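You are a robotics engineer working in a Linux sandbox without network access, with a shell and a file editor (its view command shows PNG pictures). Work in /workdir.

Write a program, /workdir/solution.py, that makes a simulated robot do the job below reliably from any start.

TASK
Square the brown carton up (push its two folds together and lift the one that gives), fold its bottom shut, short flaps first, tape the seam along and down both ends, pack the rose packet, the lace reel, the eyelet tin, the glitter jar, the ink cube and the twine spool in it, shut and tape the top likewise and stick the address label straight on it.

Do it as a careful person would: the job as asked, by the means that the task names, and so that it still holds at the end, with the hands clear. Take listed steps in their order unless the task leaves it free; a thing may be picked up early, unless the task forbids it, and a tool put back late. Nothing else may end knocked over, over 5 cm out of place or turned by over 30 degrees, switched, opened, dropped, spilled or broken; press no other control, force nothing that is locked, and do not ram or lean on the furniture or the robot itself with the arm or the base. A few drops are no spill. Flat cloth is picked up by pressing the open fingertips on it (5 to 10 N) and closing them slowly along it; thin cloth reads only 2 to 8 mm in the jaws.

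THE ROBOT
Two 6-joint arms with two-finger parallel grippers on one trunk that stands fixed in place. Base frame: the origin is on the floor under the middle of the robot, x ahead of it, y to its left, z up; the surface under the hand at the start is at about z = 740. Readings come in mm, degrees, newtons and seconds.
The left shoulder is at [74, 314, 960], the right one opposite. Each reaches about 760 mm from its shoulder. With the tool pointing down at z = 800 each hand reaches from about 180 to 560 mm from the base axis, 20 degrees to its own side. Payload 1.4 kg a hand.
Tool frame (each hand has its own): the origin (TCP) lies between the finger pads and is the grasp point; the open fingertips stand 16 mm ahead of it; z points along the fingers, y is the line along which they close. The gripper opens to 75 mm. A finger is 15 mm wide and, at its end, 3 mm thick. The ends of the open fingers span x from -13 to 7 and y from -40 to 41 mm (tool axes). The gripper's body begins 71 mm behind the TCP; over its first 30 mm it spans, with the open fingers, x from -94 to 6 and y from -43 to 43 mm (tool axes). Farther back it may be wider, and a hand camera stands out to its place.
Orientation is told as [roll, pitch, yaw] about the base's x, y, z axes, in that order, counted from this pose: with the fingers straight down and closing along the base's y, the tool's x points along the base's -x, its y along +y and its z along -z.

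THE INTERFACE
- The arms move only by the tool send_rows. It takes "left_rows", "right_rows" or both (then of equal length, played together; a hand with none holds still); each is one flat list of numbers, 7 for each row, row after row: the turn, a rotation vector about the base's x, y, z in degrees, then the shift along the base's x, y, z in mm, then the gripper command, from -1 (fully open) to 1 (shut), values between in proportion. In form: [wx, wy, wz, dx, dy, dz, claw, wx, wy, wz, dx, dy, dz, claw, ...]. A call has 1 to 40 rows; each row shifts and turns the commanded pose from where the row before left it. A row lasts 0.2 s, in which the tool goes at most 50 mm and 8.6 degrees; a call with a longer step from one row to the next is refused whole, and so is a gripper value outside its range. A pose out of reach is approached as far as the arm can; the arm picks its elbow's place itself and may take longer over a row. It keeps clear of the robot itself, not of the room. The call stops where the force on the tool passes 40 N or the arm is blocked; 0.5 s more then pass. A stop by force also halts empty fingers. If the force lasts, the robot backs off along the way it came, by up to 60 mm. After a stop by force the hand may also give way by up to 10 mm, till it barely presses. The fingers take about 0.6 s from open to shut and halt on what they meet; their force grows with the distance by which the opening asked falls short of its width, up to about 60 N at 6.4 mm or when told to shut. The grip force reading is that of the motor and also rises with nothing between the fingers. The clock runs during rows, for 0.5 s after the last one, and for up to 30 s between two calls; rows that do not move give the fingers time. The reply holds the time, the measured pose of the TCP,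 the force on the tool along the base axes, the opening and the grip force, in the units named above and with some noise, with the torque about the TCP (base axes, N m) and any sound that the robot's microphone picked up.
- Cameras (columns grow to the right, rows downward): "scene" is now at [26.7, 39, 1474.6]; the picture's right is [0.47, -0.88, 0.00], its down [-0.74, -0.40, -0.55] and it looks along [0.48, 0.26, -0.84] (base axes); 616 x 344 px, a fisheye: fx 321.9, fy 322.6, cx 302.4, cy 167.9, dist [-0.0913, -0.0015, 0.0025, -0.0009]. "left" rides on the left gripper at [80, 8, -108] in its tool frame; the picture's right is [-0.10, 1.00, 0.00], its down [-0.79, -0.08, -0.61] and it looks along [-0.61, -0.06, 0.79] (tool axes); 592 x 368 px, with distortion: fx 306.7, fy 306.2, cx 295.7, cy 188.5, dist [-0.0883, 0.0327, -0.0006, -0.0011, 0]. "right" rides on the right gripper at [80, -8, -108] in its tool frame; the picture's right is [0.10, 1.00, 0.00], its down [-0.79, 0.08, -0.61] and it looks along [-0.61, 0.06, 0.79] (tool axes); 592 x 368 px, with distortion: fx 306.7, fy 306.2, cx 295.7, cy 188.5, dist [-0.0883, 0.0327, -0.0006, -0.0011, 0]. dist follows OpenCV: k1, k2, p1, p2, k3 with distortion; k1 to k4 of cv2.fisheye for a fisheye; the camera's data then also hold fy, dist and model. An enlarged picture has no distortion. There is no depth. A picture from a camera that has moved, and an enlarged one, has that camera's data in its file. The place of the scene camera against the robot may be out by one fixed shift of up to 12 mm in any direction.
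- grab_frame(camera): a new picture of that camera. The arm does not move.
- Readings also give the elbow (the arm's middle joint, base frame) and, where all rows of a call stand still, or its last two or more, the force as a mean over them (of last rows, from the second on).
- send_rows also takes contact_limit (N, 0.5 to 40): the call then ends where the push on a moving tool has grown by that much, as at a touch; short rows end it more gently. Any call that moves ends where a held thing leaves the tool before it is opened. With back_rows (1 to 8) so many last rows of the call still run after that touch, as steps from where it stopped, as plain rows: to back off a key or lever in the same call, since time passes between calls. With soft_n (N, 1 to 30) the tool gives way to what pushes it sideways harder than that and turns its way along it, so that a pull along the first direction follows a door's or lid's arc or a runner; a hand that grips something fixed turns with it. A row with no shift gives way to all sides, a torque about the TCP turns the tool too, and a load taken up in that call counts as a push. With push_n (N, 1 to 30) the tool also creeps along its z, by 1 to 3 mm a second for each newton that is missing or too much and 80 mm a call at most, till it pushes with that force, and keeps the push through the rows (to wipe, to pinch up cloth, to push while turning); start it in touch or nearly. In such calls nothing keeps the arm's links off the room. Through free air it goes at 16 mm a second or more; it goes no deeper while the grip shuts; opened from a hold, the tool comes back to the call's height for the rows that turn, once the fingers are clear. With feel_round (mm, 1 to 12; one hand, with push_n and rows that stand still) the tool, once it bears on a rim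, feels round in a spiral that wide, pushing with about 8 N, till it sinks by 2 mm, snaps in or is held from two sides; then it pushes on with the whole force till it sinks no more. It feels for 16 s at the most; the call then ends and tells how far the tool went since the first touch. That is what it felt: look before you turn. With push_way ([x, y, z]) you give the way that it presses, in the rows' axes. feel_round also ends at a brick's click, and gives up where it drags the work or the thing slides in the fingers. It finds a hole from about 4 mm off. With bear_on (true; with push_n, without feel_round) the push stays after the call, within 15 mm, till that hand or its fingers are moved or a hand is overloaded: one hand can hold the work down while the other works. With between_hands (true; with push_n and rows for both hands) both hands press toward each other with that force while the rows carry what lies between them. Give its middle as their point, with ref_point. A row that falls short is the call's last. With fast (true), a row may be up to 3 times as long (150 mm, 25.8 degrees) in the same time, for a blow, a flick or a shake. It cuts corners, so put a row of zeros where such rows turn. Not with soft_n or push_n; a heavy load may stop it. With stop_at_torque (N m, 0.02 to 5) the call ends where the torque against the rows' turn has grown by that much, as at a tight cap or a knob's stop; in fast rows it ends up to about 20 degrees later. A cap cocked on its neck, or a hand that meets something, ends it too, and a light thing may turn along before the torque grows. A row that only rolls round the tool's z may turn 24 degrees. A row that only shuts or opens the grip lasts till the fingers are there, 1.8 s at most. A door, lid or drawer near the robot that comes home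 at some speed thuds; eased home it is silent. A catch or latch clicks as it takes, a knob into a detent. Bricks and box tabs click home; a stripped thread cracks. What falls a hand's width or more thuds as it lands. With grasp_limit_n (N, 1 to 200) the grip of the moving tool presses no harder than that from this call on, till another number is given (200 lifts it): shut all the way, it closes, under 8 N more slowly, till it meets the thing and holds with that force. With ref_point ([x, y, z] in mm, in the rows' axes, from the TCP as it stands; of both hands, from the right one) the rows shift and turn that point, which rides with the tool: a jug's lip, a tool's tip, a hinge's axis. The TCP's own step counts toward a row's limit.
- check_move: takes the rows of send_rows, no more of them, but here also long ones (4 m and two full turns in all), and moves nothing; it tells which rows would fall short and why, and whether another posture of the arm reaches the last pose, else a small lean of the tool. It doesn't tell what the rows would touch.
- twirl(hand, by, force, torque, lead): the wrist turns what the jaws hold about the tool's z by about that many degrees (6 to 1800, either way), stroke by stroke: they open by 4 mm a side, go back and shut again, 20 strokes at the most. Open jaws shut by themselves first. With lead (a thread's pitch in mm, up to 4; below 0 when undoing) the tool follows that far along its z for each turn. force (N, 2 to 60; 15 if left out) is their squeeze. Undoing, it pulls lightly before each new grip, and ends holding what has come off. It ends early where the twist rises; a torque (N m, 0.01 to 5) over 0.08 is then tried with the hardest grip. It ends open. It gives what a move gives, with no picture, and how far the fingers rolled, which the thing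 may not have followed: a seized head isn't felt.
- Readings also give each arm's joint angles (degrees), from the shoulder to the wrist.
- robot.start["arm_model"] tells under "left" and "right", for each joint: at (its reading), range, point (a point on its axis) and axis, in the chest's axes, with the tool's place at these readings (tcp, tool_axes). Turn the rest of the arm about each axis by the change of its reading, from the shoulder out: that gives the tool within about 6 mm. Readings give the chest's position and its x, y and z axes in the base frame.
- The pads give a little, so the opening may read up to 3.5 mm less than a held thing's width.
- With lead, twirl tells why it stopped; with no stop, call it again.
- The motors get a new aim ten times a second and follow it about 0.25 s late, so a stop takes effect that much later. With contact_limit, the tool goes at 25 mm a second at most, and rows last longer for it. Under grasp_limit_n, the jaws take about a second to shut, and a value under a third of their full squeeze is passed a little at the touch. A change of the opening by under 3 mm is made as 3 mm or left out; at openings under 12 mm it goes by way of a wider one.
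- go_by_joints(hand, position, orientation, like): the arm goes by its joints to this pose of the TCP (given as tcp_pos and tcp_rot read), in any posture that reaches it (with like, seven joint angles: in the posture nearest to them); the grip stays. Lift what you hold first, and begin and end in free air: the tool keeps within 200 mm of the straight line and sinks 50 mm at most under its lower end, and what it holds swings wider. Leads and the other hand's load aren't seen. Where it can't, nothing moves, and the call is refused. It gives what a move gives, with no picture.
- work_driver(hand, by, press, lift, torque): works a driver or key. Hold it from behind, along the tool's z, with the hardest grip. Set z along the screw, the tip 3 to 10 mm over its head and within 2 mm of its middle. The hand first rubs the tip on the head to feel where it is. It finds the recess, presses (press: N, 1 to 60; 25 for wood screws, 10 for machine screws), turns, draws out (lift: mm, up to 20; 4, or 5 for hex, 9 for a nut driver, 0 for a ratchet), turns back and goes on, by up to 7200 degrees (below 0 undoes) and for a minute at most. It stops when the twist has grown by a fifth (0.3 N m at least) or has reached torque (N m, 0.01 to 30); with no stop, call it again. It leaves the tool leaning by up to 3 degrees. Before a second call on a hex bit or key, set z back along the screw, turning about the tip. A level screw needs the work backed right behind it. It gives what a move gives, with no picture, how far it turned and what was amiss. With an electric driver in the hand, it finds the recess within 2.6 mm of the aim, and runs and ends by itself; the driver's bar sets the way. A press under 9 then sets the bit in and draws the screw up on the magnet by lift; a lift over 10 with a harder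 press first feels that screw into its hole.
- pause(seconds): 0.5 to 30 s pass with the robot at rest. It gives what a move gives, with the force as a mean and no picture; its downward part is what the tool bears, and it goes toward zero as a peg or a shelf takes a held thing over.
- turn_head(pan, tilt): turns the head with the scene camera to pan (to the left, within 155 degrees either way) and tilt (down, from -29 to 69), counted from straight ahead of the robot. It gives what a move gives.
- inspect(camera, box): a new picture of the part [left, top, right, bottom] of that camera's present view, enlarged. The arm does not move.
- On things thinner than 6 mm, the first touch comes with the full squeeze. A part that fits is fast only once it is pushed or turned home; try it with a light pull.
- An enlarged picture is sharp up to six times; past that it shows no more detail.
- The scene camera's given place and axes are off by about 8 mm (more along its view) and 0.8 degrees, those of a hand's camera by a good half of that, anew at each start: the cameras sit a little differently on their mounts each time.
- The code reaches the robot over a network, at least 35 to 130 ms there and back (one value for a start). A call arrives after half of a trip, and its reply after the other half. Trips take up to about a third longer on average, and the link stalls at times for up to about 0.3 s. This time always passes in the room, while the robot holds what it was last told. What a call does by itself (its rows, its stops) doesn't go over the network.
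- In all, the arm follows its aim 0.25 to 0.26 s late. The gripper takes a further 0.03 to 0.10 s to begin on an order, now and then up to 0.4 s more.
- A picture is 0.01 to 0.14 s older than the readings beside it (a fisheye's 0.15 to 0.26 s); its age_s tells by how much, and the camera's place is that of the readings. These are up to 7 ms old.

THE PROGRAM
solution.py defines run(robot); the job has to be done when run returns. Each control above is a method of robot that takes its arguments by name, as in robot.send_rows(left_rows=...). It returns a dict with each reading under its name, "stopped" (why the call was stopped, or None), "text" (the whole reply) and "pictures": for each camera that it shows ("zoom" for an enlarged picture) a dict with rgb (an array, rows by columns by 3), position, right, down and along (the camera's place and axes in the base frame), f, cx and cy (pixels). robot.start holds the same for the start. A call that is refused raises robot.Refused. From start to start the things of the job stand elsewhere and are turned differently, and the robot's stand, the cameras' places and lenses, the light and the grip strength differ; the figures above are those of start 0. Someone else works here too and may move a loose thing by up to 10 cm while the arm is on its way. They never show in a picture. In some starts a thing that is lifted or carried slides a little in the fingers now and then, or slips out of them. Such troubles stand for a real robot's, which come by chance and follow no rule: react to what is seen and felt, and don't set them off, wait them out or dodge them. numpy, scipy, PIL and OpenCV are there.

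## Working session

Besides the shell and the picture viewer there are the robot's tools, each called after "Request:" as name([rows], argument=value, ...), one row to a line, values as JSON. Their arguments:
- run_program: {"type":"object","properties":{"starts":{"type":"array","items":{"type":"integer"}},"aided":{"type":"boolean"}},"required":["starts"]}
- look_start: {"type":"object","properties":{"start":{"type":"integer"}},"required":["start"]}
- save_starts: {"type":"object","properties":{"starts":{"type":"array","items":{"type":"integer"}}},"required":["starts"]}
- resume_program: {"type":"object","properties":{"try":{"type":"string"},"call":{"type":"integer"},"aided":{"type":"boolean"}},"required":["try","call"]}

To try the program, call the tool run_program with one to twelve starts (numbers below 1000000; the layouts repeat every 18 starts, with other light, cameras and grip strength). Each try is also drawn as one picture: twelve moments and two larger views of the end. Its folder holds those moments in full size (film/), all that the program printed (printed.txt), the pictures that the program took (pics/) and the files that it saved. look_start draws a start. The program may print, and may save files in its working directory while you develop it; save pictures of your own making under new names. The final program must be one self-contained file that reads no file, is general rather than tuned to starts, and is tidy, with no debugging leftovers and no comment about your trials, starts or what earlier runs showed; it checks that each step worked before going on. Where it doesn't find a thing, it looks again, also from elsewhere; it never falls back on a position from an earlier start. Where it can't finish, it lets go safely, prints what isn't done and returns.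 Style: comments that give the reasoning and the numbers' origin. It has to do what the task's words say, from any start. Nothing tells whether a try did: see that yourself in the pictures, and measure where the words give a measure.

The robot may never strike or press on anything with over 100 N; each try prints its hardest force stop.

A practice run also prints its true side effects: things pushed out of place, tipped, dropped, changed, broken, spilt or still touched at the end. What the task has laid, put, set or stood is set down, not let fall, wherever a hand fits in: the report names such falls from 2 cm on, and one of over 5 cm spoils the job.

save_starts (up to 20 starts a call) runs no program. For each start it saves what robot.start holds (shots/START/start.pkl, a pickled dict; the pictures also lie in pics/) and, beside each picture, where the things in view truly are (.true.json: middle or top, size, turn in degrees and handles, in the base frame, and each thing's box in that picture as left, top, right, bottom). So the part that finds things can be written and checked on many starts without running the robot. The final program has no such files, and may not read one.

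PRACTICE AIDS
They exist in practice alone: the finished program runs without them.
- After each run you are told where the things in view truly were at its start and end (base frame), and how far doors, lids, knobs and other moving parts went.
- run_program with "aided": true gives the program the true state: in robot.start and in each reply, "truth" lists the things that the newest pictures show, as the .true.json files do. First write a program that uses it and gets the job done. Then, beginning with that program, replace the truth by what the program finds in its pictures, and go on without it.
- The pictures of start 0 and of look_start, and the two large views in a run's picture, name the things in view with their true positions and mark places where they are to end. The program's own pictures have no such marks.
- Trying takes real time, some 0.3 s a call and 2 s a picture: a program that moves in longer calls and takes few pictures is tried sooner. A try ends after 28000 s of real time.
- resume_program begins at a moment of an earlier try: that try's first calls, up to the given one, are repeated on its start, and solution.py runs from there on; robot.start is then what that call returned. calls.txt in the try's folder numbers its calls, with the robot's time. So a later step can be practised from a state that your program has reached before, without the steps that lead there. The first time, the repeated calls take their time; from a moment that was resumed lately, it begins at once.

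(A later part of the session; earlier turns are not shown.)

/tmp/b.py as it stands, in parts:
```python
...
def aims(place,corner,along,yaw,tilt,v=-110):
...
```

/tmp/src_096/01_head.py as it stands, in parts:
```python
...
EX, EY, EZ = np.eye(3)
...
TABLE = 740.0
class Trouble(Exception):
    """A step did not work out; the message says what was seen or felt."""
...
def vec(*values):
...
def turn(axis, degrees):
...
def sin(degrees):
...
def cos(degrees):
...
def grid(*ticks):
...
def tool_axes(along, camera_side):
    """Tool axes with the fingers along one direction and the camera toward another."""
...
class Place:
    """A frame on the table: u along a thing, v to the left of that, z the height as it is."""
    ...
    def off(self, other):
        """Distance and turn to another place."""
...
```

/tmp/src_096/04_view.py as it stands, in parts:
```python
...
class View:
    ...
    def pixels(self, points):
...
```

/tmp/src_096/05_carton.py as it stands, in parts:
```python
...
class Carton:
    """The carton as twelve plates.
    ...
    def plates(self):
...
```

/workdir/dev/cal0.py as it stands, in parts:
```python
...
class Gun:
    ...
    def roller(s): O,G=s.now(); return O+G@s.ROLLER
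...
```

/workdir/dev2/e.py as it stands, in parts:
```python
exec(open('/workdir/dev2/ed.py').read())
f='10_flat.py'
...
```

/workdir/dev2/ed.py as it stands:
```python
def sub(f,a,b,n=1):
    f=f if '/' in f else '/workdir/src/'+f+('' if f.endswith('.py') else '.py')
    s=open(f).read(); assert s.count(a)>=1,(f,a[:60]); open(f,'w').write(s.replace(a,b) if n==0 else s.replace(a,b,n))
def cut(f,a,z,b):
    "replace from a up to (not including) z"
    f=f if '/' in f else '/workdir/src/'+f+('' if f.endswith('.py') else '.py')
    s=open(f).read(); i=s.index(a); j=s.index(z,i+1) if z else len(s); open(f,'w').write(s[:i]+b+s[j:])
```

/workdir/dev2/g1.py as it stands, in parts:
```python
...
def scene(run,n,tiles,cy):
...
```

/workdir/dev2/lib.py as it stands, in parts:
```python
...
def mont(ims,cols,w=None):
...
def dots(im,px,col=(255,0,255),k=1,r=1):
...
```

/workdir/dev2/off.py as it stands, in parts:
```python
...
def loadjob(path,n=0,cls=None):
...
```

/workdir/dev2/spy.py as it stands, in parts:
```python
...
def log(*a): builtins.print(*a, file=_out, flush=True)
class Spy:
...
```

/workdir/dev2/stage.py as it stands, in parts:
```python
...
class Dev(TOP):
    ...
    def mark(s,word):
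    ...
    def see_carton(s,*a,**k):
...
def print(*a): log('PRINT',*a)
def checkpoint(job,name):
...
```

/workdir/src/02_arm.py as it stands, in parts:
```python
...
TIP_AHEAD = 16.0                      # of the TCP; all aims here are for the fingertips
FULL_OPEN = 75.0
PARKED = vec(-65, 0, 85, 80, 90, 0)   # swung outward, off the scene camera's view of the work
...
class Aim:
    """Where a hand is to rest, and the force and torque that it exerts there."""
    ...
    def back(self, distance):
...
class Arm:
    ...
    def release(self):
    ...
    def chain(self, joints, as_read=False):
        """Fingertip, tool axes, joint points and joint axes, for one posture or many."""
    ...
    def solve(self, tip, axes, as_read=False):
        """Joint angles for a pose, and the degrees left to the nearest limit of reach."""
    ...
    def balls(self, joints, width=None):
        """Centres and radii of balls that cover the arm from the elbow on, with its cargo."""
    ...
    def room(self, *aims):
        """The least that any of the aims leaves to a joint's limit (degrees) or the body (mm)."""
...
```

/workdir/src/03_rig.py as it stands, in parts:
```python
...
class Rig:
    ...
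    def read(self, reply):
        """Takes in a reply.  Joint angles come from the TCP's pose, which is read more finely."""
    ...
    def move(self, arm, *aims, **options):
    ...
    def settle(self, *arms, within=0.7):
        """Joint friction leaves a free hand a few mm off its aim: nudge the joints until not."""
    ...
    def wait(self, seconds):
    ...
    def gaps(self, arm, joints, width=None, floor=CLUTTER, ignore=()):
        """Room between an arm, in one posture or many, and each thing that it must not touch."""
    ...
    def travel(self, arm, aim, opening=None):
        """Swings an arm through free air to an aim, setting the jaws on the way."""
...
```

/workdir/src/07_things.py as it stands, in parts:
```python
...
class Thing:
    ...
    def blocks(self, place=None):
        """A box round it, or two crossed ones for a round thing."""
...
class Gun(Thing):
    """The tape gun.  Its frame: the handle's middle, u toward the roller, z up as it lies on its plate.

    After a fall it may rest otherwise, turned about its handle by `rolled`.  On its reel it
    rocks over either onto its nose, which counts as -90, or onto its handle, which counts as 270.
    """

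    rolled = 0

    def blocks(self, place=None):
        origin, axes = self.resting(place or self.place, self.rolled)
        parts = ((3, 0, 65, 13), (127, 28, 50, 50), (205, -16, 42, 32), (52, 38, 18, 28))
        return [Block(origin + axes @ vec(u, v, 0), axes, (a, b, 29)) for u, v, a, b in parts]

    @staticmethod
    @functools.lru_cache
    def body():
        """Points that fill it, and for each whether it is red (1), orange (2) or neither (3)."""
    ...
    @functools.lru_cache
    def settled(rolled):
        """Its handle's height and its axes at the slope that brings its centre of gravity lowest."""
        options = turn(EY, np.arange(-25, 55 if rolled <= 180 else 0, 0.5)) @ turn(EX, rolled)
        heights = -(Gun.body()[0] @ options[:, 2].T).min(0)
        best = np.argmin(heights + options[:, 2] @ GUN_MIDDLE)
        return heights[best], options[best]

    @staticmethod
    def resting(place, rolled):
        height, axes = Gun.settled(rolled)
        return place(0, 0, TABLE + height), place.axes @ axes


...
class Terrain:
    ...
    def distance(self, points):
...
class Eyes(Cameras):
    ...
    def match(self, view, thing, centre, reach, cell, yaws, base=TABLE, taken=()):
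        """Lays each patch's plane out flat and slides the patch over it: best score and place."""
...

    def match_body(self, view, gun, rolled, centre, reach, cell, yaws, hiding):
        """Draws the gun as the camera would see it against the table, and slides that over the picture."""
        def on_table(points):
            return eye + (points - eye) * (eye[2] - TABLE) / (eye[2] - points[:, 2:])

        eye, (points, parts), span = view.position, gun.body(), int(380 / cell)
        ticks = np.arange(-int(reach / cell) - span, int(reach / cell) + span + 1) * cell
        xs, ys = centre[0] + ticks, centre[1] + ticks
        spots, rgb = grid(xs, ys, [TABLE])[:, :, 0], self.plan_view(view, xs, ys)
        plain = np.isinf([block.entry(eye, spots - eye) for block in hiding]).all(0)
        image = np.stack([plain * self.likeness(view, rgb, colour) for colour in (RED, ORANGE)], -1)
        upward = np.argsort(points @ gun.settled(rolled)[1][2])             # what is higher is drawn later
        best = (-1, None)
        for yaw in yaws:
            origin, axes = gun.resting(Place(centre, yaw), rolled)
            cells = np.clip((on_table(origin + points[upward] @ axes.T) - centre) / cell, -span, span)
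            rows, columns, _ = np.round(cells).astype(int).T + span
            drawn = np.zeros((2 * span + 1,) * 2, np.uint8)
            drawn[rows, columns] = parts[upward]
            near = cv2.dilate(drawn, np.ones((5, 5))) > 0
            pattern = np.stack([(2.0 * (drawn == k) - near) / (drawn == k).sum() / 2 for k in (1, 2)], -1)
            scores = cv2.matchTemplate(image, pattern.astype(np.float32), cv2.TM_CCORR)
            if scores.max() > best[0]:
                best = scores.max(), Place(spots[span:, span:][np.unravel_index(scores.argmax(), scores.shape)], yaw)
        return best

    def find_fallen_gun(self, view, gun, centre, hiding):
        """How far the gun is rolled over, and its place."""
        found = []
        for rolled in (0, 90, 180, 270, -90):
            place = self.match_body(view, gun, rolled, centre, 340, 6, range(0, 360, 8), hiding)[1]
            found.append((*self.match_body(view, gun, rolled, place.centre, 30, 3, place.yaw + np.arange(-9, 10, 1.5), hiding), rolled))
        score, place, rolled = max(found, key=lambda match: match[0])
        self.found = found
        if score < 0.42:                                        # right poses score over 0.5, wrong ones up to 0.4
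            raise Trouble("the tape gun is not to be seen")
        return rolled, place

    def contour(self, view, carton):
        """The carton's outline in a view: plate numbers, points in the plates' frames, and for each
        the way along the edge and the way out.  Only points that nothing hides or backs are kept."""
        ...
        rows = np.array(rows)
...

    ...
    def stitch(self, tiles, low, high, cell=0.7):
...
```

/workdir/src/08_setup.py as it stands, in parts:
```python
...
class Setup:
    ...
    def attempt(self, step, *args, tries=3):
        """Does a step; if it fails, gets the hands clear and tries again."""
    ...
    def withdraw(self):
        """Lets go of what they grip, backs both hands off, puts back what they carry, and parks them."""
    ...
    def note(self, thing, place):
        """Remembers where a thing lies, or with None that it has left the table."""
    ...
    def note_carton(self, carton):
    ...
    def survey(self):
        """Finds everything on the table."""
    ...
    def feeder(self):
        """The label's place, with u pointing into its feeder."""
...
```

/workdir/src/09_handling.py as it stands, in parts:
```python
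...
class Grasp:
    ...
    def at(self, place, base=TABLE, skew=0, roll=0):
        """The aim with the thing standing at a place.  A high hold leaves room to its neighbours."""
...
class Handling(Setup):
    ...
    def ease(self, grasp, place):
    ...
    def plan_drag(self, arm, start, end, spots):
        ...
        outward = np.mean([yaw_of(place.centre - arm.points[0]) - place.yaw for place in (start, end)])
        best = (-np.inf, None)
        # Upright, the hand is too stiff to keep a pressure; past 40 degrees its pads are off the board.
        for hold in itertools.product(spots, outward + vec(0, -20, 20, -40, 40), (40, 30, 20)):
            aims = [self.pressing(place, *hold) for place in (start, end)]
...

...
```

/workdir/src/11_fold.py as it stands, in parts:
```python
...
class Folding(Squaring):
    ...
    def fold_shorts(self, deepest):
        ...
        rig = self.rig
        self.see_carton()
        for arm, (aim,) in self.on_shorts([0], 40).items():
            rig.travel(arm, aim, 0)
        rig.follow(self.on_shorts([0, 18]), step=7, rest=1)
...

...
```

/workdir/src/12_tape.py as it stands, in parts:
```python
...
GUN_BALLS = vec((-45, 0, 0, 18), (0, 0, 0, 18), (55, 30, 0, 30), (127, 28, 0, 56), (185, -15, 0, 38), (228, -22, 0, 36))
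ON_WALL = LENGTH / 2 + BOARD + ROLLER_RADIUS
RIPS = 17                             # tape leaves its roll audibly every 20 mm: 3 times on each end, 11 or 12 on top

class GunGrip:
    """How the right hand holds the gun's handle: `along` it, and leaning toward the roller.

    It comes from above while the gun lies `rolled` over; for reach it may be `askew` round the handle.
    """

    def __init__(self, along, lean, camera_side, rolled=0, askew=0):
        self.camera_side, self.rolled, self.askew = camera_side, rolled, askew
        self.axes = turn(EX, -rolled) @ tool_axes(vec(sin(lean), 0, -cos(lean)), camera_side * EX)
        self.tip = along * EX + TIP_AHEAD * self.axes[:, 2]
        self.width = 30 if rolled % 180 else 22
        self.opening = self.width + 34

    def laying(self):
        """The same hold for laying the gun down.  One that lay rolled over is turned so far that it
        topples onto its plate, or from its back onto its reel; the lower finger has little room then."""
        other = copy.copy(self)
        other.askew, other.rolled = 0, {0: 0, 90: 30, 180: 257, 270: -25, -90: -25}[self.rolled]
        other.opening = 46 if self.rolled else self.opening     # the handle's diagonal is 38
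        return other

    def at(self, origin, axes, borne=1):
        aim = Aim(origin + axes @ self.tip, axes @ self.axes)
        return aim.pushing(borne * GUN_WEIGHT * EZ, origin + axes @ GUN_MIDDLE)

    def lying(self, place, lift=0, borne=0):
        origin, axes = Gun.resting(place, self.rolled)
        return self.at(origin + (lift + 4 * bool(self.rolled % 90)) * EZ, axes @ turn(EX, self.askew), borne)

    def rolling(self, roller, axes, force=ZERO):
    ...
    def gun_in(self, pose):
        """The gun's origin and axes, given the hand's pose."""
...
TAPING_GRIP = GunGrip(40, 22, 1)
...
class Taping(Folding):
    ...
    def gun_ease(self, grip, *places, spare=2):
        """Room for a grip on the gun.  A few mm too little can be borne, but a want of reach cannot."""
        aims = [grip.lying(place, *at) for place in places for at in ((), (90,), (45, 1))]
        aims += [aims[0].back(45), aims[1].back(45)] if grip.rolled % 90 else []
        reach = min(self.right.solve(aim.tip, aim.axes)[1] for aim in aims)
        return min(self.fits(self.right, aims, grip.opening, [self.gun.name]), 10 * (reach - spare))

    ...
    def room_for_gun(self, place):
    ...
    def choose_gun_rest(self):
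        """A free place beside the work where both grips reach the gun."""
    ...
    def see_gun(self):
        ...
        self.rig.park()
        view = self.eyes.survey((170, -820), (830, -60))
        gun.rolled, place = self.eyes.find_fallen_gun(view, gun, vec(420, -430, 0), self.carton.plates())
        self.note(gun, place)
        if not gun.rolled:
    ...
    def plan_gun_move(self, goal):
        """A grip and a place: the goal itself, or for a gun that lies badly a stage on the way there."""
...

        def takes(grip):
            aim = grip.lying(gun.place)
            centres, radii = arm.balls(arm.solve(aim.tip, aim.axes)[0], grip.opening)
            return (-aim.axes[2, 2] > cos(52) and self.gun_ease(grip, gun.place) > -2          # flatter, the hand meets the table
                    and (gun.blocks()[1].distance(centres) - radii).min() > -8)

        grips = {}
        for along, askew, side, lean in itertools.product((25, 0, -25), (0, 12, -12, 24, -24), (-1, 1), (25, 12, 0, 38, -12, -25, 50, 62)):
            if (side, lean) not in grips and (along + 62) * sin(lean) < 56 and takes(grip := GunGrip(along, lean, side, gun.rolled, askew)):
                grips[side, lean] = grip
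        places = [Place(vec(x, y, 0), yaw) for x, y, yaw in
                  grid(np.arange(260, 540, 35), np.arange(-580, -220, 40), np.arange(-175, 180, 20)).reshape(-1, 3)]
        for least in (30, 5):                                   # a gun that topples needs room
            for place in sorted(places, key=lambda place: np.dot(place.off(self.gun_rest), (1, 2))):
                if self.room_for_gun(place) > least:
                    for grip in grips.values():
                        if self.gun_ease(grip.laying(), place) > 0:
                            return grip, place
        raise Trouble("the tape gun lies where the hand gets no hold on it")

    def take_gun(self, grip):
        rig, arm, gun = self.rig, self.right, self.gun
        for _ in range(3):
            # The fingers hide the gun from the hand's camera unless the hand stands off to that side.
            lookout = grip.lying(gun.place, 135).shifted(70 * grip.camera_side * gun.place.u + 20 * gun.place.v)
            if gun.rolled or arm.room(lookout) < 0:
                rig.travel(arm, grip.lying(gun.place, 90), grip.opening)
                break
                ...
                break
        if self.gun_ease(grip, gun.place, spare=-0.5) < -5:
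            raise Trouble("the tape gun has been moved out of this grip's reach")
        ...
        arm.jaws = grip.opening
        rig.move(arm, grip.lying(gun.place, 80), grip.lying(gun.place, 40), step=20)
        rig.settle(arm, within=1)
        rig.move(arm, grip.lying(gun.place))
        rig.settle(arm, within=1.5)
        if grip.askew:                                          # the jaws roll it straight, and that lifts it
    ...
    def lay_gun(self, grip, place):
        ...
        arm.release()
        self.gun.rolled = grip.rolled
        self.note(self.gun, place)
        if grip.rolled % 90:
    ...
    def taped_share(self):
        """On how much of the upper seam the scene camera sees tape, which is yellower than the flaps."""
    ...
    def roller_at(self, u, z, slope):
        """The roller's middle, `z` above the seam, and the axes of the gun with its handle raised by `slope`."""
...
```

```bash
cd /workdir/dev2; cp -r ../src /workdir/dev2/src_113; cat > /tmp/e1.py <<'EOF'
exec(open('/workdir/dev2/ed.py').read())
sub('07_things','''    After a fall it may rest otherwise, turned about its handle by `rolled`.  On its reel it
    rocks over either onto its nose, which counts as -90, or onto its handle, which counts as 270.
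    """

    rolled = 0
''','''    After a fall it may rest otherwise: turned about its handle by `rolled`, and with that raised
    by `slope`.  On its reel (-90) it rocks onto its nose or its handle, unless something props it up.
    """

    rolled, slope = 0, None
''')
sub('07_things','self.resting(place or self.place, self.rolled)','self.resting(place or self.place, self.rolled, self.slope)')
sub('07_things','''    def settled(rolled):
        """Its handle's height and its axes at the slope that brings its centre of gravity lowest."""
        options = turn(EY, np.arange(-25, 55 if rolled <= 180 else 0, 0.5)) @ turn(EX, rolled)
''','''    def settled(rolled, slope):
        """Its handle's height and its axes; with no slope given, where its centre of gravity is lowest."""
        slopes = np.arange(-25, 55 if rolled <= 180 else 0, 0.5) if slope is None else [slope]
        options = turn(EY, slopes) @ turn(EX, rolled)
''')
sub('07_things','''    def resting(place, rolled):
        height, axes = Gun.settled(rolled)
''','''    def resting(place, rolled, slope):
        height, axes = Gun.settled(rolled, slope)
''')
sub('07_things','def match_body(self, view, gun, rolled, centre,','def match_body(self, view, gun, pose, centre,')
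sub('07_things','''        upward = np.argsort(points @ gun.settled(rolled)[1][2])             # what is higher is drawn later
        best = (-1, None)
        for yaw in yaws:
            origin, axes = gun.resting(Place(centre, yaw), rolled)
''','''        upward = np.argsort(points @ gun.settled(*pose)[1][2])              # what is higher is drawn later
        best = (0, Place(centre, 0))
        for yaw in yaws if image[..., 0].sum() * cell**2 > 300 else ():     # the handle alone shows 3000 square mm of red
            origin, axes = gun.resting(Place(centre, yaw), *pose)
''')
cut('07_things','    def find_fallen_gun(','    def contour(','''    def find_fallen_gun(self, view, gun, hiding):
        """How the gun is rolled and sloped, and its place."""
        def closer(place, pose, reach, step):
            return (*self.match_body(view, gun, pose, place.centre, reach, 3, place.yaw + step * np.arange(-5, 6), hiding), pose)

        def best(matches):
            return max(matches, key=lambda match: match[0])

        found = []
        for pose in ((0, None), (90, None), (180, None), *[(-90, slope) for slope in (-21, -4, 14, 32, 49)]):
            # Its high parts shift against its foot with the viewing angle, so it is drawn anew every 200 mm.
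            centres = grid((220, 420, 620, 820), (-680, -480, -280, -80), [0]).reshape(-1, 3)
            place = best(self.match_body(view, gun, pose, centre, 105, 6, range(0, 360, 8), hiding) for centre in centres)[1]
            found.append(closer(closer(place, pose, 45, 4)[1], pose, 15, 1.5))
        score, place, (rolled, slope) = best(found)
        if rolled == -90:
            score, place, (rolled, slope) = best(closer(place, (rolled, other), 36, 1)
                                                 for other in range(max(slope - 12, -21), min(slope + 12, 49) + 1, 3))
        self.found = found
        if score < 0.42:                                        # right poses score over 0.5, wrong ones up to 0.4
            raise Trouble("the tape gun is not to be seen")
        return rolled, slope, place

''')
cut('12_tape','class GunGrip:','    def at(self, origin','''class GunGrip:
    """How the right hand holds the gun: `along` its handle or past that by its reel, leaning toward the roller.

    It comes from above while the gun lies `rolled` over at a `slope`; for reach it may be `askew` round the handle.
    """

    def __init__(self, along, lean, camera_side, rolled=0, slope=None, askew=0):
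        self.camera_side, self.rolled, self.slope, self.askew = camera_side, rolled, slope, askew
        self.by_reel = along == REEL_ALONG                      # across hub and plate, at the centre of gravity
        self.axes = turn(EX, -rolled) @ tool_axes(vec(sin(lean), 0, -cos(lean)), camera_side * EX)
        self.tip = vec(along, 14 * self.by_reel, 0) + TIP_AHEAD * self.axes[:, 2]
        self.width = 55 if self.by_reel else 30 if rolled % 180 else 22
        self.opening = min(self.width + 34, FULL_OPEN)

    def laying(self):
        """The same hold for laying the gun down.  One that lay rolled over is turned so far that it
        topples onto its plate, or from its back onto its reel; the lower finger has little room then."""
        other = copy.copy(self)
        other.askew, other.slope = 0, None
        other.rolled = -45 if self.by_reel else {0: 0, 90: 30, 180: 257, -90: -25}[self.rolled]
        if self.rolled and not self.by_reel:
            other.opening = 46                                  # the handle's diagonal is 38
        return other

''')
sub('12_tape','''        origin, axes = Gun.resting(place, self.rolled)
        return self.at(origin + (lift + 4 * bool(self.rolled % 90)) * EZ, axes @ turn(EX, self.askew), borne)
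''','''        origin, axes = Gun.resting(place, self.rolled, self.slope)
        return self.at(origin + (lift + 4 * bool(self.rolled % 90)) * EZ, axes @ turn(EX, self.askew), borne)

    def nearing(self, place, distance):
        """On the way to the gun: above its handle, or back along the fingers, which go deep over the reel."""
        return self.lying(place).back(distance + 30) if self.by_reel else self.lying(place, distance)
''')
sub('12_tape','ON_WALL = ','REEL_ALONG = 127\nON_WALL = ')
sub('12_tape','''        aims += [aims[0].back(45), aims[1].back(45)] if grip.rolled % 90 else []
''','''        aims += [aims[0].back(45), aims[1].back(45)] if grip.rolled % 90 else []
        aims += [grip.nearing(place, 90) for place in places if grip.by_reel]
''')
sub('12_tape','''        view = self.eyes.survey((170, -820), (830, -60))
        gun.rolled, place = self.eyes.find_fallen_gun(view, gun, vec(420, -430, 0), self.carton.plates())
''','''        view = self.eyes.survey((170, -820), (1050, 60))        # a raised handle shows far behind its place
        gun.rolled, gun.slope, place = self.eyes.find_fallen_gun(view, gun, self.carton.plates())
''')
cut('12_tape','        def takes(grip):','    def take_gun(','''        def takes(grip):
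            aim = grip.lying(gun.place)
            centres, radii = arm.balls(arm.solve(aim.tip, aim.axes)[0], grip.opening)
            handle, reel, nose, _ = gun.blocks()
            return (-aim.axes[2, 2] > cos(52) and self.gun_ease(grip, gun.place) > -2          # flatter, the hand meets the table
                    and all((part.distance(centres) - radii).min() > -8 for part in ((handle, nose) if grip.by_reel else (reel,))))

        places = [Place(vec(x, y, 0), yaw) for x, y, yaw in
                  grid(np.arange(260, 540, 35), np.arange(-580, -220, 40), np.arange(-175, 180, 20)).reshape(-1, 3)]
        places.sort(key=lambda place: np.dot(place.off(self.gun_rest), (1, 2)))
        by_reel = [(REEL_ALONG, 0)] if gun.rolled == -90 else []
        for holds in by_reel, itertools.product((25, 0, -25), (0, 12, -12, 24, -24)):
            grips = {}
            for (along, askew), side, lean in itertools.product(holds, (-1, 1), (25, 12, 0, 38, -12, -25, 50, 62, -38, -50)):
                grip = GunGrip(along, lean, side, gun.rolled, gun.slope, askew)
                if (side, lean) not in grips and (grip.by_reel or (along + 62) * sin(lean) < 56) and takes(grip):
                    grips[side, lean] = grip                    # the handle's end is clear of the palm
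            for least, place in itertools.product((30, 5), places if grips else ()):
                if self.room_for_gun(place) > least:            # a gun that topples needs room
                    for grip in grips.values():
                        if self.gun_ease(grip.laying(), place) > 0:
                            return grip, place
        raise Trouble("the tape gun lies where the hand gets no hold on it")

''')
sub('12_tape','rig.travel(arm, grip.lying(gun.place, 90), grip.opening)','rig.travel(arm, grip.nearing(gun.place, 90), grip.opening)')
sub('12_tape','''        rig.move(arm, grip.lying(gun.place, 80), grip.lying(gun.place, 40), step=20)
        rig.settle(arm, within=1)
        rig.move(arm, grip.lying(gun.place))
''','''        rig.move(arm, grip.nearing(gun.place, 80), grip.nearing(gun.place, 40), step=20)
        rig.settle(arm, within=1)
        rig.move(arm, grip.lying(gun.place), **(dict(contact_limit=20) if gun.rolled else {}))
''')
sub('12_tape','        self.gun.rolled = grip.rolled\n','        self.gun.rolled, self.gun.slope = grip.rolled, grip.slope\n')
EOF
python3 /tmp/e1.py; cat > g2.py <<'EOF'
exec(open('/workdir/dev2/g1.py').read().split("if __name__")[0])
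ims=[]
for r in (-45,-25): h,a=Gun.settled(r,None); print(r,h,np.degrees(np.arcsin(-a[2,0])))
for n,t,cy,label,ref in ((204,range(387,391),-19,(590,-330,-90),'111_start114'),(206,range(409,413),-51,(657,-388,-104),'111_start116')):
    job,vs,view=scene(113,n,t,cy); view=job.eyes.stitch(vs,(170,-820),(1050,60)); t0=time.time()
    rolled,slope,p=job.eyes.find_fallen_gun(view,job.gun,job.carton.plates())
    print('%.0f s'%(time.time()-t0),rolled,slope,p.centre,p.yaw,[(round(float(s),2),r) for s,_,r in job.eyes.found])
    o,a=Gun.resting(p,rolled,slope); im=np.ascontiguousarray(view.rgb.astype(np.uint8)); pts,parts=Gun.body()
    ims.append(dots(im,view.pixels(o+pts[::37]@a.T)))
    j,D=loadjob(f'/workdir/runs/{ref}/k_bottom.pkl',n); print('feeder',j.feeder().centre,'rest',j.gun_rest.centre,j.gun_rest.yaw,'work',j.work)
    j.note_carton(job.carton); j.gun.rolled,j.gun.slope=rolled,slope; j.note(j.gun,p)
    for a in j.rig.arms: a.reading=PARKED.copy(); a.aim=Aim(*a.chain(PARKED)[:2]); a.release()
    t0=time.time()
    try:
        g,pl=j.plan_gun_move(j.gun_rest); aim=g.lying(p); print('%.0f s'%(time.time()-t0),g.by_reel,g.camera_side,g.askew,aim.tip,aim.axes[:,2]*100,j.gun_ease(g,p),'->',pl.centre,pl.yaw,j.gun_ease(g.laying(),pl))
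    except Trouble as x:
        print(x)
        for side in (-1,1):
          for lean in (50,38,25,12,0,-12,-25,-38):
            g=GunGrip(127,lean,side,rolled,slope); A=[g.lying(p),g.lying(p,90),g.nearing(p,90)]; print(side,lean,[round(j.right.room(x)) for x in A],[j.rig.gaps(j.right,j.right.solve(x.tip,x.axes)[0],75,TABLE-8,['tape gun']).round().min() for x in A])
mont(ims,2,900)
EOF
python3 g2.py
```

```text
-45 34.517850479513186 -17.499999999999996
-25 55.098824880001956 -0.0
43 s -90 -1 [ 539. -292.    0.] 165.0 [(0.35, (0, None)), (0.45, (90, None)), (0.26, (180, None)), (0.54, (-90, -21)), (0.61, (-90, -4)), (0.6, (-90, 14)), (0.55, (-90, 32)), (0.51, (-90, 49))]
feeder [ 595. -332.    0.] rest [ 295. -425.    0.] 65.0 work [395. -20.   0.]
1 s True 1 0 [ 419.1 -259.9  789.4] [ 18.4  -4.9 -98.2] 32.36031814815386 -> [ 505. -460.    0.] 165.0 6.989471362670201
33 s -90 35 [ 748. -146.    0.] 203.0 [(0.34, (0, None)), (0.32, (90, None)), (0.29, (180, None)), (0.42, (-90, -21)), (0.49, (-90, -4)), (0.54, (-90, 14)), (0.61, (-90, 32)), (0.57, (-90, 49))]
feeder [ 660.5 -380.     0. ] rest [ 325. -440.    0.] 65.0 work [395. -45.   0.]
the tape gun lies where the hand gets no hold on it
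-1 50 [-50, -60, -78] [np.float64(13.0), np.float64(6.0), np.float64(0.0)]
-1 38 [-49, -49, -49] [np.float64(-8.0), np.float64(10.0), np.float64(17.0)]
-1 25 [-49, -49, -48] [np.float64(-34.0), np.float64(-17.0), np.float64(2.0)]
-1 12 [-49, -49, -47] [np.float64(-7.0), np.float64(-7.0), np.float64(31.0)]
-1 0 [-50, -50, -47] [np.float64(0.0), np.float64(14.0), np.float64(30.0)]
-1 -12 [-51, -51, -49] [np.float64(-1.0), np.float64(13.0), np.float64(32.0)]
-1 -25 [-54, -54, -51] [np.float64(-3.0), np.float64(11.0), np.float64(34.0)]
-1 -38 [-57, -57, -55] [np.float64(-5.0), np.float64(9.0), np.float64(35.0)]
1 50 [-90, -97, -115] [np.float64(3.0), np.float64(-4.0), np.float64(-9.0)]
1 38 [-68, -76, -83] [np.float64(5.0), np.float64(2.0), np.float64(2.0)]
1 25 [-41, -51, -46] [np.float64(-0.0), np.float64(21.0), np.float64(20.0)]
1 12 [-14, -25, -7] [np.float64(-13.0), np.float64(12.0), np.float64(21.0)]
1 0 [10, 0, 30] [np.float64(-20.0), np.float64(-20.0), np.float64(44.0)]
1 -12 [33, 25, 66] [np.float64(-8.0), np.float64(-4.0), np.float64(30.0)]
1 -25 [54, 49, 57] [np.float64(-7.0), np.float64(6.0), np.float64(32.0)]
1 -38 [41, 55, 30] [np.float64(-6.0), np.float64(7.0), np.float64(35.0)]
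```

View /tmp/a.png

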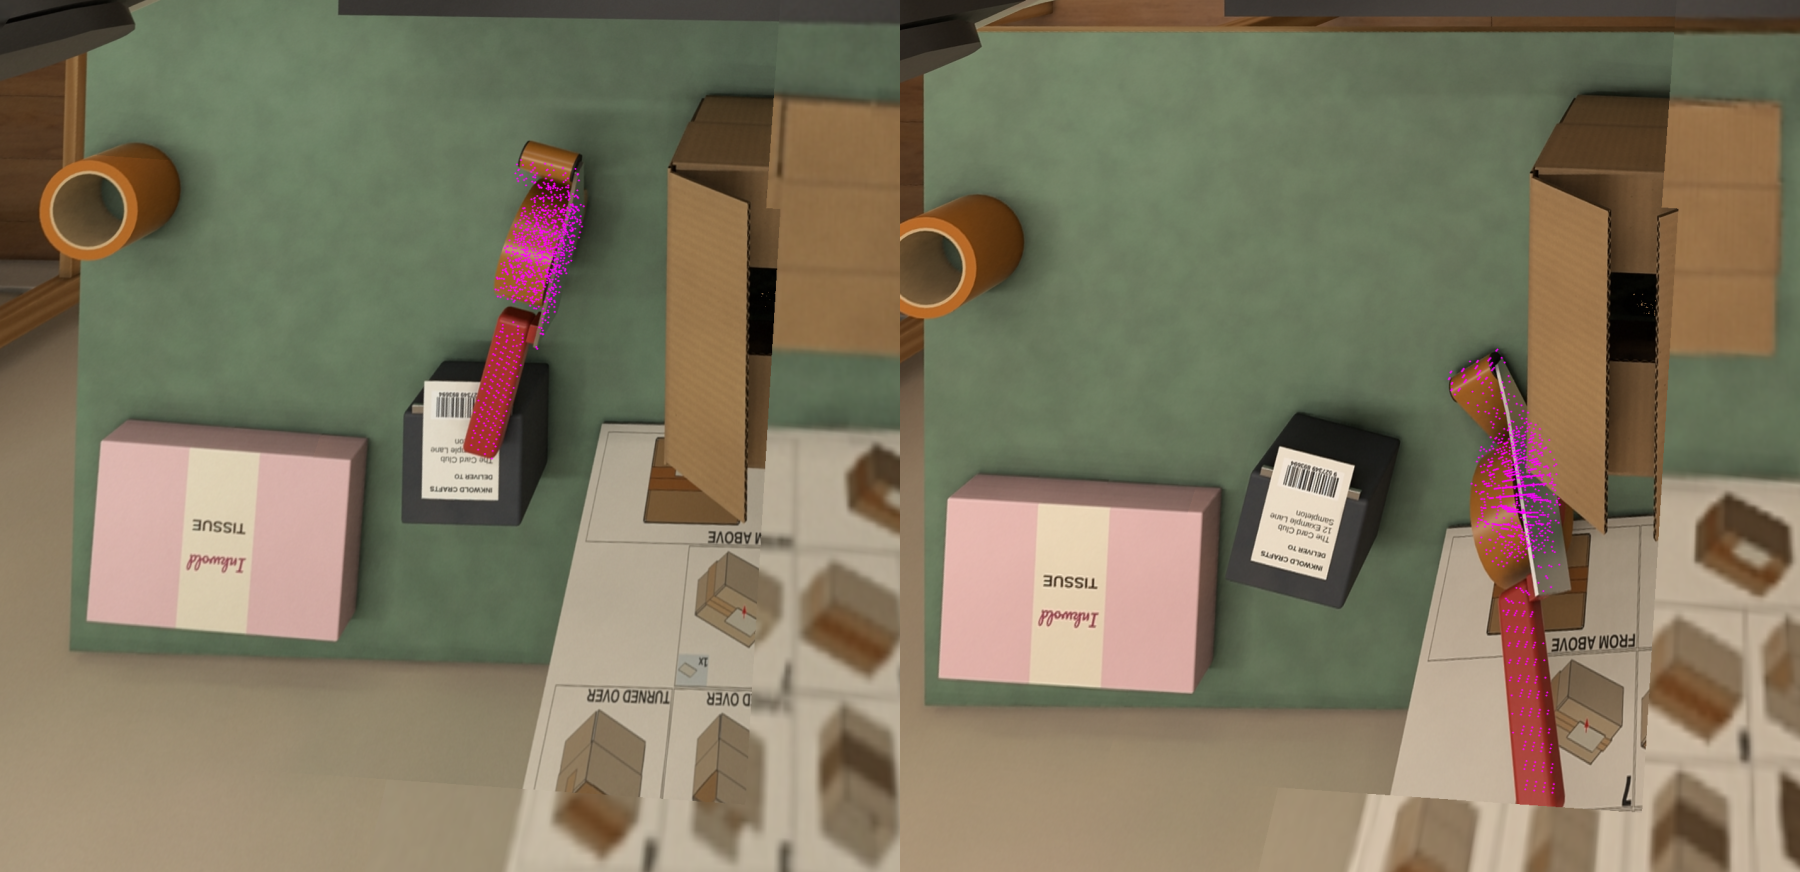

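```bash
cd /workdir/dev2; cat > g3.py <<'EOF'
exec(open('/workdir/dev2/g1.py').read().split("if __name__")[0])
n,t,cy,ref=206,range(409,413),-51,'111_start116'
job,vs,view=scene(113,n,t,cy); view=job.eyes.stitch(vs,(170,-820),(1050,60))
s,p=job.eyes.match_body(view,job.gun,(-90,49),vec(720,-150,0),45,3,np.arange(195,212,1.5),job.carton.plates()); print(s,p.centre,p.yaw); rolled,slope=-90,49
j,D=loadjob(f'/workdir/runs/{ref}/k_bottom.pkl',n)
j.note_carton(job.carton); j.gun.rolled,j.gun.slope=rolled,slope; j.note(j.gun,p)
for a in j.rig.arms: a.reading=PARKED.copy(); a.aim=Aim(*a.chain(PARKED)[:2]); a.release()
names=['other','floor','terrain']+[k for k,b in j.rig.obstacles.items() if b and k!='tape gun']+['body']
for side in (1,-1):
  for lean in (12,6,0,-6,-12,-25):
   for askew in (0,-10,10):
    g=GunGrip(127,lean,side,rolled,slope,askew); A=[g.lying(p),g.lying(p,45,1),g.lying(p,90),g.nearing(p,90)]; G=[j.rig.gaps(j.right,j.right.solve(x.tip,x.axes)[0],75,TABLE-8,['tape gun']) for x in A]
    if j.right.room(A[0])>-15: print(side,lean,askew,A[0].tip,[round(j.right.room(x)) for x in A],[(names[x.argmin()],round(x.min())) for x in G])
EOF
python3 g3.py; sed -n 168,208p ../src/11_fold.py
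```

```text
0.5670328 [ 729. -138.    0.] 211.5
1 12 0 [ 675.2 -171.   789.1] [8, 4, -2, 28] [('back', -29), ('back', -29), ('back', -26), ('back', 32)]
1 12 -10 [ 672.2 -166.8  789.4] [0, -4, -9, 14] [('back', -36), ('back', -29), ('back', -19), ('back', 13)]
1 12 10 [ 677.6 -175.6  789.4] [13, 9, 4, 38] [('back', -22), ('back', -22), ('back', -22), ('carton', 31)]
1 6 0 [ 676.3 -170.3  790.2] [19, 16, 10, 45] [('back', -22), ('back', -22), ('back', -22), ('carton', 45)]
1 6 -10 [ 673.3 -166.1  790.5] [11, 7, 2, 30] [('back', -30), ('back', -30), ('back', -30), ('back', 28)]
1 6 10 [ 678.7 -174.9  790.5] [24, 21, 16, 56] [('back', -14), ('back', -14), ('back', -14), ('carton', 22)]
1 0 0 [ 677.3 -169.7  791.4] [29, 27, 22, 62] [('back', -15), ('back', -15), ('back', -15), ('carton', 44)]
1 0 -10 [ 674.2 -165.4  791.7] [21, 18, 13, 46] [('back', -24), ('back', -24), ('back', -24), ('back', 42)]
1 0 10 [ 679.7 -174.3  791.7] [35, 32, 27, 73] [('terrain', -7), ('back', -6), ('back', -6), ('carton', 18)]
1 -6 0 [ 678.1 -169.2  792.7] [39, 37, 32, 63] [('terrain', -10), ('back', -8), ('back', -8), ('carton', 45)]
1 -6 -10 [ 675.1 -164.9  793. ] [31, 29, 24, 50] [('back', -17), ('back', -17), ('back', -17), ('back', 55)]
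1 -6 10 [ 680.6 -173.8  793. ] [45, 43, 38, 64] [('terrain', -6), ('back', -3), ('back', -3), ('carton', 18)]
1 -12 0 [ 678.9 -168.7  794.1] [47, 46, 43, 60] [('terrain', -10), ('back', -6), ('back', -6), ('carton', 45)]
1 -12 -10 [ 675.9 -164.5  794.4] [39, 38, 35, 47] [('back', -10), ('back', -10), ('back', -10), ('feeder', 52)]
1 -12 10 [ 681.3 -173.3  794.4] [53, 52, 48, 56] [('terrain', -5), ('back', -3), ('back', -3), ('carton', 16)]
1 -25 0 [ 680.1 -168.   797.4] [44, 47, 57, 33] [('terrain', -8), ('back', -5), ('back', -5), ('floor', 34)]
1 -25 -10 [ 677.2 -163.9  797.7] [48, 50, 50, 41] [('terrain', -10), ('back', -8), ('back', -8), ('address label', 31)]
1 -25 10 [ 682.4 -172.4  797.7] [40, 43, 53, 26] [('terrain', -3), ('back', -2), ('back', -2), ('carton', 24)]
        """How far the long flap on each hand's side is folded: not yet, sprung back, or taped."""
        carton = self.carton.but(place=self.seam())
        pairs = [*itertools.product((0, 52), repeat=2), (90, 90)]
        return dict(zip((self.right, self.left), self.see_carton(["long"], [carton.but(long=pair) for pair in pairs]).long))

    def crease_longs(self):
        """Folds both long flaps and lets them spring back, for only a look tells whether they went
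        down: one that jams on a short flap just pushes the carton aside."""
        self.fold_longs(*self.rig.arms)
        self.rig.wait(3)
        self.rig.follow(self.on_longs(self.rig.arms, [75, 60, 45]))
        self.rig.follow(self.on_longs(self.rig.arms, [40], 35))

    def astride(self, across, above, force=0):
        """The left hand with one open finger on each long flap, near the robot's end of the seam."""
        return self.pressing(self.seam(), (-77, across + 5, self.carton.top - 2 + above), -35, 35).pushing(-force * EZ)

    def hold_shut(self, folded):
        """Ends with the left hand holding both long flaps down.  The one that is folded farther goes
        first; it keeps the short flaps out of the other's way."""
        rig, left, right = self.rig, self.left, self.right
        for arm in sorted(rig.arms, key=lambda arm: -folded[arm]):
            self.fold_longs(arm, start=45 if folded[arm] > 30 else 0)
        rig.move(left, *self.on_longs([left], [75, 60])[left], *self.on_longs([left], [50], 35)[left], step=10)
        left.jaws = FULL_OPEN
        rig.move(left, self.astride(8, 80), step=20)
        rig.move(left, self.astride(8, 35), self.astride(0, 1), self.astride(0, 0, 14), step=5, rest=1)
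        self.mark("astride")
        if left.lag[2] > 6 and norm(left.lag) > 13:             # on shut flaps it rests at most 5 mm high
            raise Trouble("the long flaps do not go down")
        self.note_carton(self.carton.but(long=(90, 90)))
        rig.move(right, right.aim.slack().shifted(25 * EZ - 10 * self.seam().v), step=6)
        rig.shift(right, 40 * EZ - 120 * self.seam().v, step=25)

    def slide_to(self, goal):
        """Puts the carton lengthwise again once its long flaps are folded and offer no hold."""
        place, hold = self.seam(), ((0, 5, self.carton.top), -35, 35)
        self.rig.travel(self.left, self.pressing(place, *hold).shifted(85 * EZ), FULL_OPEN)
        self.drag(self.left, place, goal, hold, 12)
        self.note_carton(self.carton.but(place=goal))
        self.see_longs()
```

```bash
cd /workdir/dev2; grep -h "real" ../runs/111_*/out.txt ../runs/112_*/out.txt ../runs/110_*/out.txt ../runs/109_*/out.txt | tr '\n' ' '; cat > /tmp/e2.py <<'EOF'
exec(open('/workdir/dev2/ed.py').read())
cut('12_tape','        def takes(grip):','    def take_gun(','''        def ease(grip):
            aim = grip.lying(gun.place)
            centres, radii = arm.balls(arm.solve(aim.tip, aim.axes)[0], grip.opening)
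            handle, reel, nose, _ = gun.blocks()
            flattest, in_the_way = (65, (handle, nose)) if grip.by_reel else (52, (reel,))      # flatter, the hand meets the table
            if -aim.axes[2, 2] < cos(flattest) or any((part.distance(centres) - radii).min() < -8 for part in in_the_way):
                return -np.inf
            return self.gun_ease(grip, gun.place)

        places = [Place(vec(x, y, 0), yaw) for x, y, yaw in
                  grid(np.arange(260, 540, 35), np.arange(-580, -220, 40), np.arange(-175, 180, 20)).reshape(-1, 3)]
        places.sort(key=lambda place: np.dot(place.off(self.gun_rest), (1, 2)))
        by_reel = [(REEL_ALONG, 0)] if gun.rolled == -90 else []
        by_handle = list(itertools.product((25, 0, -25), (0, 12, -12, 24, -24)))
        # Obstacles are reckoned generously and the hand feels its way, so a tight fit is worth a last try.
        for holds, tightest in (by_reel, -2), (by_handle, -2), (by_reel, -6), (by_reel, -12):
            grips = {}
            for (along, askew), side, lean in itertools.product(holds, (-1, 1), (25, 12, 0, 38, -12, -25, 50, 62, -38, -50)):
                grip = GunGrip(along, lean, side, gun.rolled, gun.slope, askew)
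                clears_palm = grip.by_reel or (along + 62) * sin(lean) < 56
                if (side, lean) not in grips and clears_palm and ease(grip) > tightest:
                    grips[side, lean] = grip
            for least, place in itertools.product((30, 5), places if grips else ()):
                if self.room_for_gun(place) > least:            # a gun that topples needs room
                    for grip in grips.values():
                        if self.gun_ease(grip.laying(), place) > 0:
                            return grip, place
        raise Trouble("the tape gun lies where the hand gets no hold on it")

''')
sub('12_tape','        if self.gun_ease(grip, gun.place, spare=-0.5) < -5:','        if not gun.rolled and self.gun_ease(grip, gun.place, spare=-0.5) < -5:')
sub('12_tape','''        self.see_carton()
        taped, self.taped = self.taped and self.taped_share() > 0.9, False
''','''        self.see_carton()
        taped, self.taped = self.taped and self.taped_share() > 0.9, False
''')
EOF
python3 /tmp/e2.py; cat >> g3.py <<'EOF'
t0=time.time(); g,pl=j.plan_gun_move(j.gun_rest); aim=g.lying(p); print('%.0f s'%(time.time()-t0),g.by_reel,g.camera_side,g.askew,aim.tip,aim.axes[:,2]*100,j.gun_ease(g,p),'->',pl.centre,pl.yaw,j.gun_ease(g.laying(),pl),g.laying().lying(pl).tip,g.laying().lying(pl).axes[:,2]*100)
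EOF
python3 g3.py | tail -1; grep -n "self.work\b" ../src/*.py | head -3; grep -n "def seam" -A4 ../src/*.py
```

```text
real 2177 real 2105 real 2132 real 2000 real 2771 real 2508 real 2585 real 531 real 2679 real 2349 real 2254 real 2653 OK real 750 OK real 209 OK real 374 1 s True 1 0 [ 678.9 -168.7  794.1] [ 74.6  45.7 -48.5] -6.6461081381715985 -> [ 505. -460.    0.] 165.0 7.259825948448238 [ 379.6 -448.1  795.7] [-18.8 -66.6 -72.2]
../src/10_flat.py:27:        self.work = vec(WORK_X, np.clip(y - 40, -45, 20), 0)
../src/10_flat.py:38:                Block(at_height(self.work, TABLE) - 400 * EY, np.eye(3), (400, 565, 50))]
../src/11_fold.py:43:                centre = at_height(middle + share * (self.work - middle), height)
../src/11_fold.py:147:    def seam(self):
../src/11_fold.py-148-        """The carton's place with u pointing away from the robot."""
../src/11_fold.py-149-        return Place(self.carton.place.centre, wrap(self.carton.place.yaw, 180))
../src/11_fold.py-150-
../src/11_fold.py-151-    def on_longs(self, arms, angles, away=0):
```

```bash
cd /workdir/dev2; cat > /tmp/e3.py <<'EOF'
exec(open('/workdir/dev2/ed.py').read())
sub('07_things','''        upward = np.argsort(points @ gun.settled(*pose)[1][2])              # what is higher is drawn later
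''','''        upward = np.argsort(points @ gun.settled(*pose)[1][2])              # what is higher is drawn later
        upward = upward[::round(cell**3 / 27)]                              # coarse cells take fewer points to fill
''')
EOF
python3 /tmp/e3.py; python3 g2.py 2>&1 | grep " s -90"; cat > x5.py <<'EOF'
def run(robot):
    spy=Spy(robot); job=Dev(spy); t0=time.time(); rig,arm,gun=job.rig,job.right,job.gun
    rnd=np.random.default_rng(int(np.asarray(robot.start['pictures']['scene']['rgb']).sum()))
    def true(word):
        t=spy.now.get('red tape gun'); log('  true',word,spy.n,'t%.0f'%spy.clock,*((t['centre'],t['yaw'],t['tilt'],t['handles']) if t else ()))
    see,plan,take,lay=job.see_gun,job.plan_gun_move,job.take_gun,job.lay_gun
    def see_gun():
        fallen=gun.fallen or gun.rolled; t=time.time(); see()
        log(' seen',gun.rolled,gun.slope,gun.place.centre,round(gun.place.yaw),[round(float(m[0]),2) for m in job.eyes.found] if fallen else '','%.0f s'%(time.time()-t))
        if fallen:
            r=spy.grab_frame(camera='scene'); cv2.imwrite(f'm{spy.n:03d}_seen.png',r['pictures']['scene']['rgb'][...,::-1]); true('seen')
    def plan_gun_move(goal):
        g,p=plan(goal); log(' plan reel',g.by_reel,'side',g.camera_side,'askew',g.askew,'z',g.lying(gun.place).axes[:,2]*100,'ease %.0f'%job.gun_ease(g,gun.place),'->',p.centre,p.yaw); return g,p
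    def take_gun(g):
        take(g); log(' took',arm.width,spy.n)
        if g.rolled: job.look('took')
    job.see_gun,job.plan_gun_move,job.take_gun=see_gun,plan_gun_move,take_gun
    try:
        job.attempt(job.calibrate); job.attempt(job.survey); job.work=vec(420,-60,0)
        job.carton=Carton(Place(vec(395,150,0),0))
        job.see_gun(); job.gun_rest=job.choose_gun_rest(); job.attempt(job.bring_gun,job.gun_rest)
        while spy.clock<340:
            job.take_gun(TAPING_GRIP); real=job.carton; job.carton=Carton(Place(vec(395,-110,0),0),shut_below=rnd.random()<.5)
            roller,axes=job.roller_at(120,40,60); end=TAPING_GRIP.rolling(roller-130*EY,axes); job.carton=real
            f=rnd.uniform(.5,1); q=arm.joints+f*(arm.solve(end.tip,end.axes)[0]-arm.joints); aim=TAPING_GRIP.at(*TAPING_GRIP.gun_in(Aim(*arm.chain(q)[:2])))
            rig.travel(arm,aim); log('DROP %.2f'%f,aim.tip,'t%.0f'%spy.clock); arm.jaws=40; rig.move(arm,arm.aim,rest=5,may_stop=True); rig.wait(2); arm.jaws=0; rig.move(arm,arm.aim,rest=5,may_stop=True)
            TOP.withdraw(job); job.attempt(job.bring_gun,job.gun_rest,tries=2); log('RECOVERED t%.0f real %.0f'%(spy.clock,time.time()-t0))
    except Exception: log('\n'.join([l[:200] for l in traceback.format_exc().splitlines() if l.startswith('  File') or not l.startswith(' ')][-4:])); job.mark('fail'); checkpoint(job,'fail')
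    log('real %.0f'%(time.time()-t0))
EOF
./mk.py x5.py; sed -n 1,30p ../src/05_carton.py | grep -n "class Carton" -A14
```

```text
31 s -90 -1 [ 539. -292.    0.] 165.0 [(0.33, (0, None)), (0.45, (90, None)), (0.23, (180, None)), (0.54, (-90, -21)), (0.61, (-90, -4)), (0.59, (-90, 14)), (0.55, (-90, 32)), (0.51, (-90, 49))]
30 s -90 35 [ 748. -146.    0.] 203.0 [(0.34, (0, None)), (0.38, (90, None)), (0.29, (180, None)), (0.42, (-90, -21)), (0.49, (-90, -4)), (0.54, (-90, 14)), (0.61, (-90, 32)), (0.57, (-90, 49))]
11:class Carton:
12-    """The carton as twelve plates.
13-
14-    Lying, its place is the middle of the wall that it lies on, with u from the left fold to
15-    the right one and the bottom flaps at -v.  Standing, its place is its middle, u along it.
16-    `corner` is the angle between the walls at the left fold, `short` and `long` are how far
17-    the upper flaps are folded in; the lower ones are open or shut.  `on_end` is the standing
18-    carton after a quarter turn about v.
19-    """
20-
21-    on_end = False
22-
23-    def __init__(self, place, lying=False, corner=90.0, shut_below=False, short=(0, 0), long=(0, 0)):
24-        self.place, self.lying, self.corner, self.shut_below = place, lying, corner, shut_below
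25-        self.short, self.long = tuple(short), tuple(long)
```

```bash
cd /workdir/dev2; cat > /tmp/e4.py <<'EOF'
exec(open('/workdir/dev2/ed.py').read())
sub('07_things','''            near = cv2.dilate(drawn, np.ones((5, 5))) > 0
            pattern = np.stack([(2.0 * (drawn == k) - near) / (drawn == k).sum() / 2 for k in (1, 2)], -1)
            scores = cv2.matchTemplate(image, pattern.astype(np.float32), cv2.TM_CCORR)
''','''            near = cv2.dilate(drawn, np.ones((5, 5)))
            left, top, width, height = cv2.boundingRect(near)
            drawn, near = (cut[top:top + height, left:left + width] for cut in (drawn, near > 0))
            pattern = np.stack([(2.0 * (drawn == k) - near) / max((drawn == k).sum(), 1) / 2 for k in (1, 2)], -1)
            window = image[top:top + height + 2 * play, left:left + width + 2 * play]
            scores = cv2.matchTemplate(window, pattern.astype(np.float32), cv2.TM_CCORR)
''')
sub('07_things','''        eye, (points, parts), span = view.position, gun.body(), int(380 / cell)
        ticks = np.arange(-int(reach / cell) - span, int(reach / cell) + span + 1) * cell
''','''        eye, (points, parts), span, play = view.position, gun.body(), int(380 / cell), int(reach / cell)
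        ticks = np.arange(-play - span, play + span + 1) * cell
''')
sub('07_things','''        best = (0, Place(centre, 0))
        for yaw in yaws if image[..., 0].sum() * cell**2 > 300 else ():     # the handle alone shows 3000 square mm of red
''','''        best = (-np.inf, None)
        for yaw in yaws:
''')
EOF
python3 /tmp/e4.py; python3 g2.py 2>&1 | grep " s -90\|Error"; ./mk.py x5.py
```

```text
18 s -90 -1 [ 539. -292.    0.] 165.0 [(0.33, (0, None)), (0.45, (90, None)), (0.23, (180, None)), (0.54, (-90, -21)), (0.61, (-90, -4)), (0.59, (-90, 14)), (0.55, (-90, 32)), (0.51, (-90, 49))]
17 s -90 35 [ 748. -146.    0.] 203.0 [(0.34, (0, None)), (0.38, (90, None)), (0.29, (180, None)), (0.42, (-90, -21)), (0.49, (-90, -4)), (0.54, (-90, 14)), (0.61, (-90, 32)), (0.57, (-90, 49))]
```

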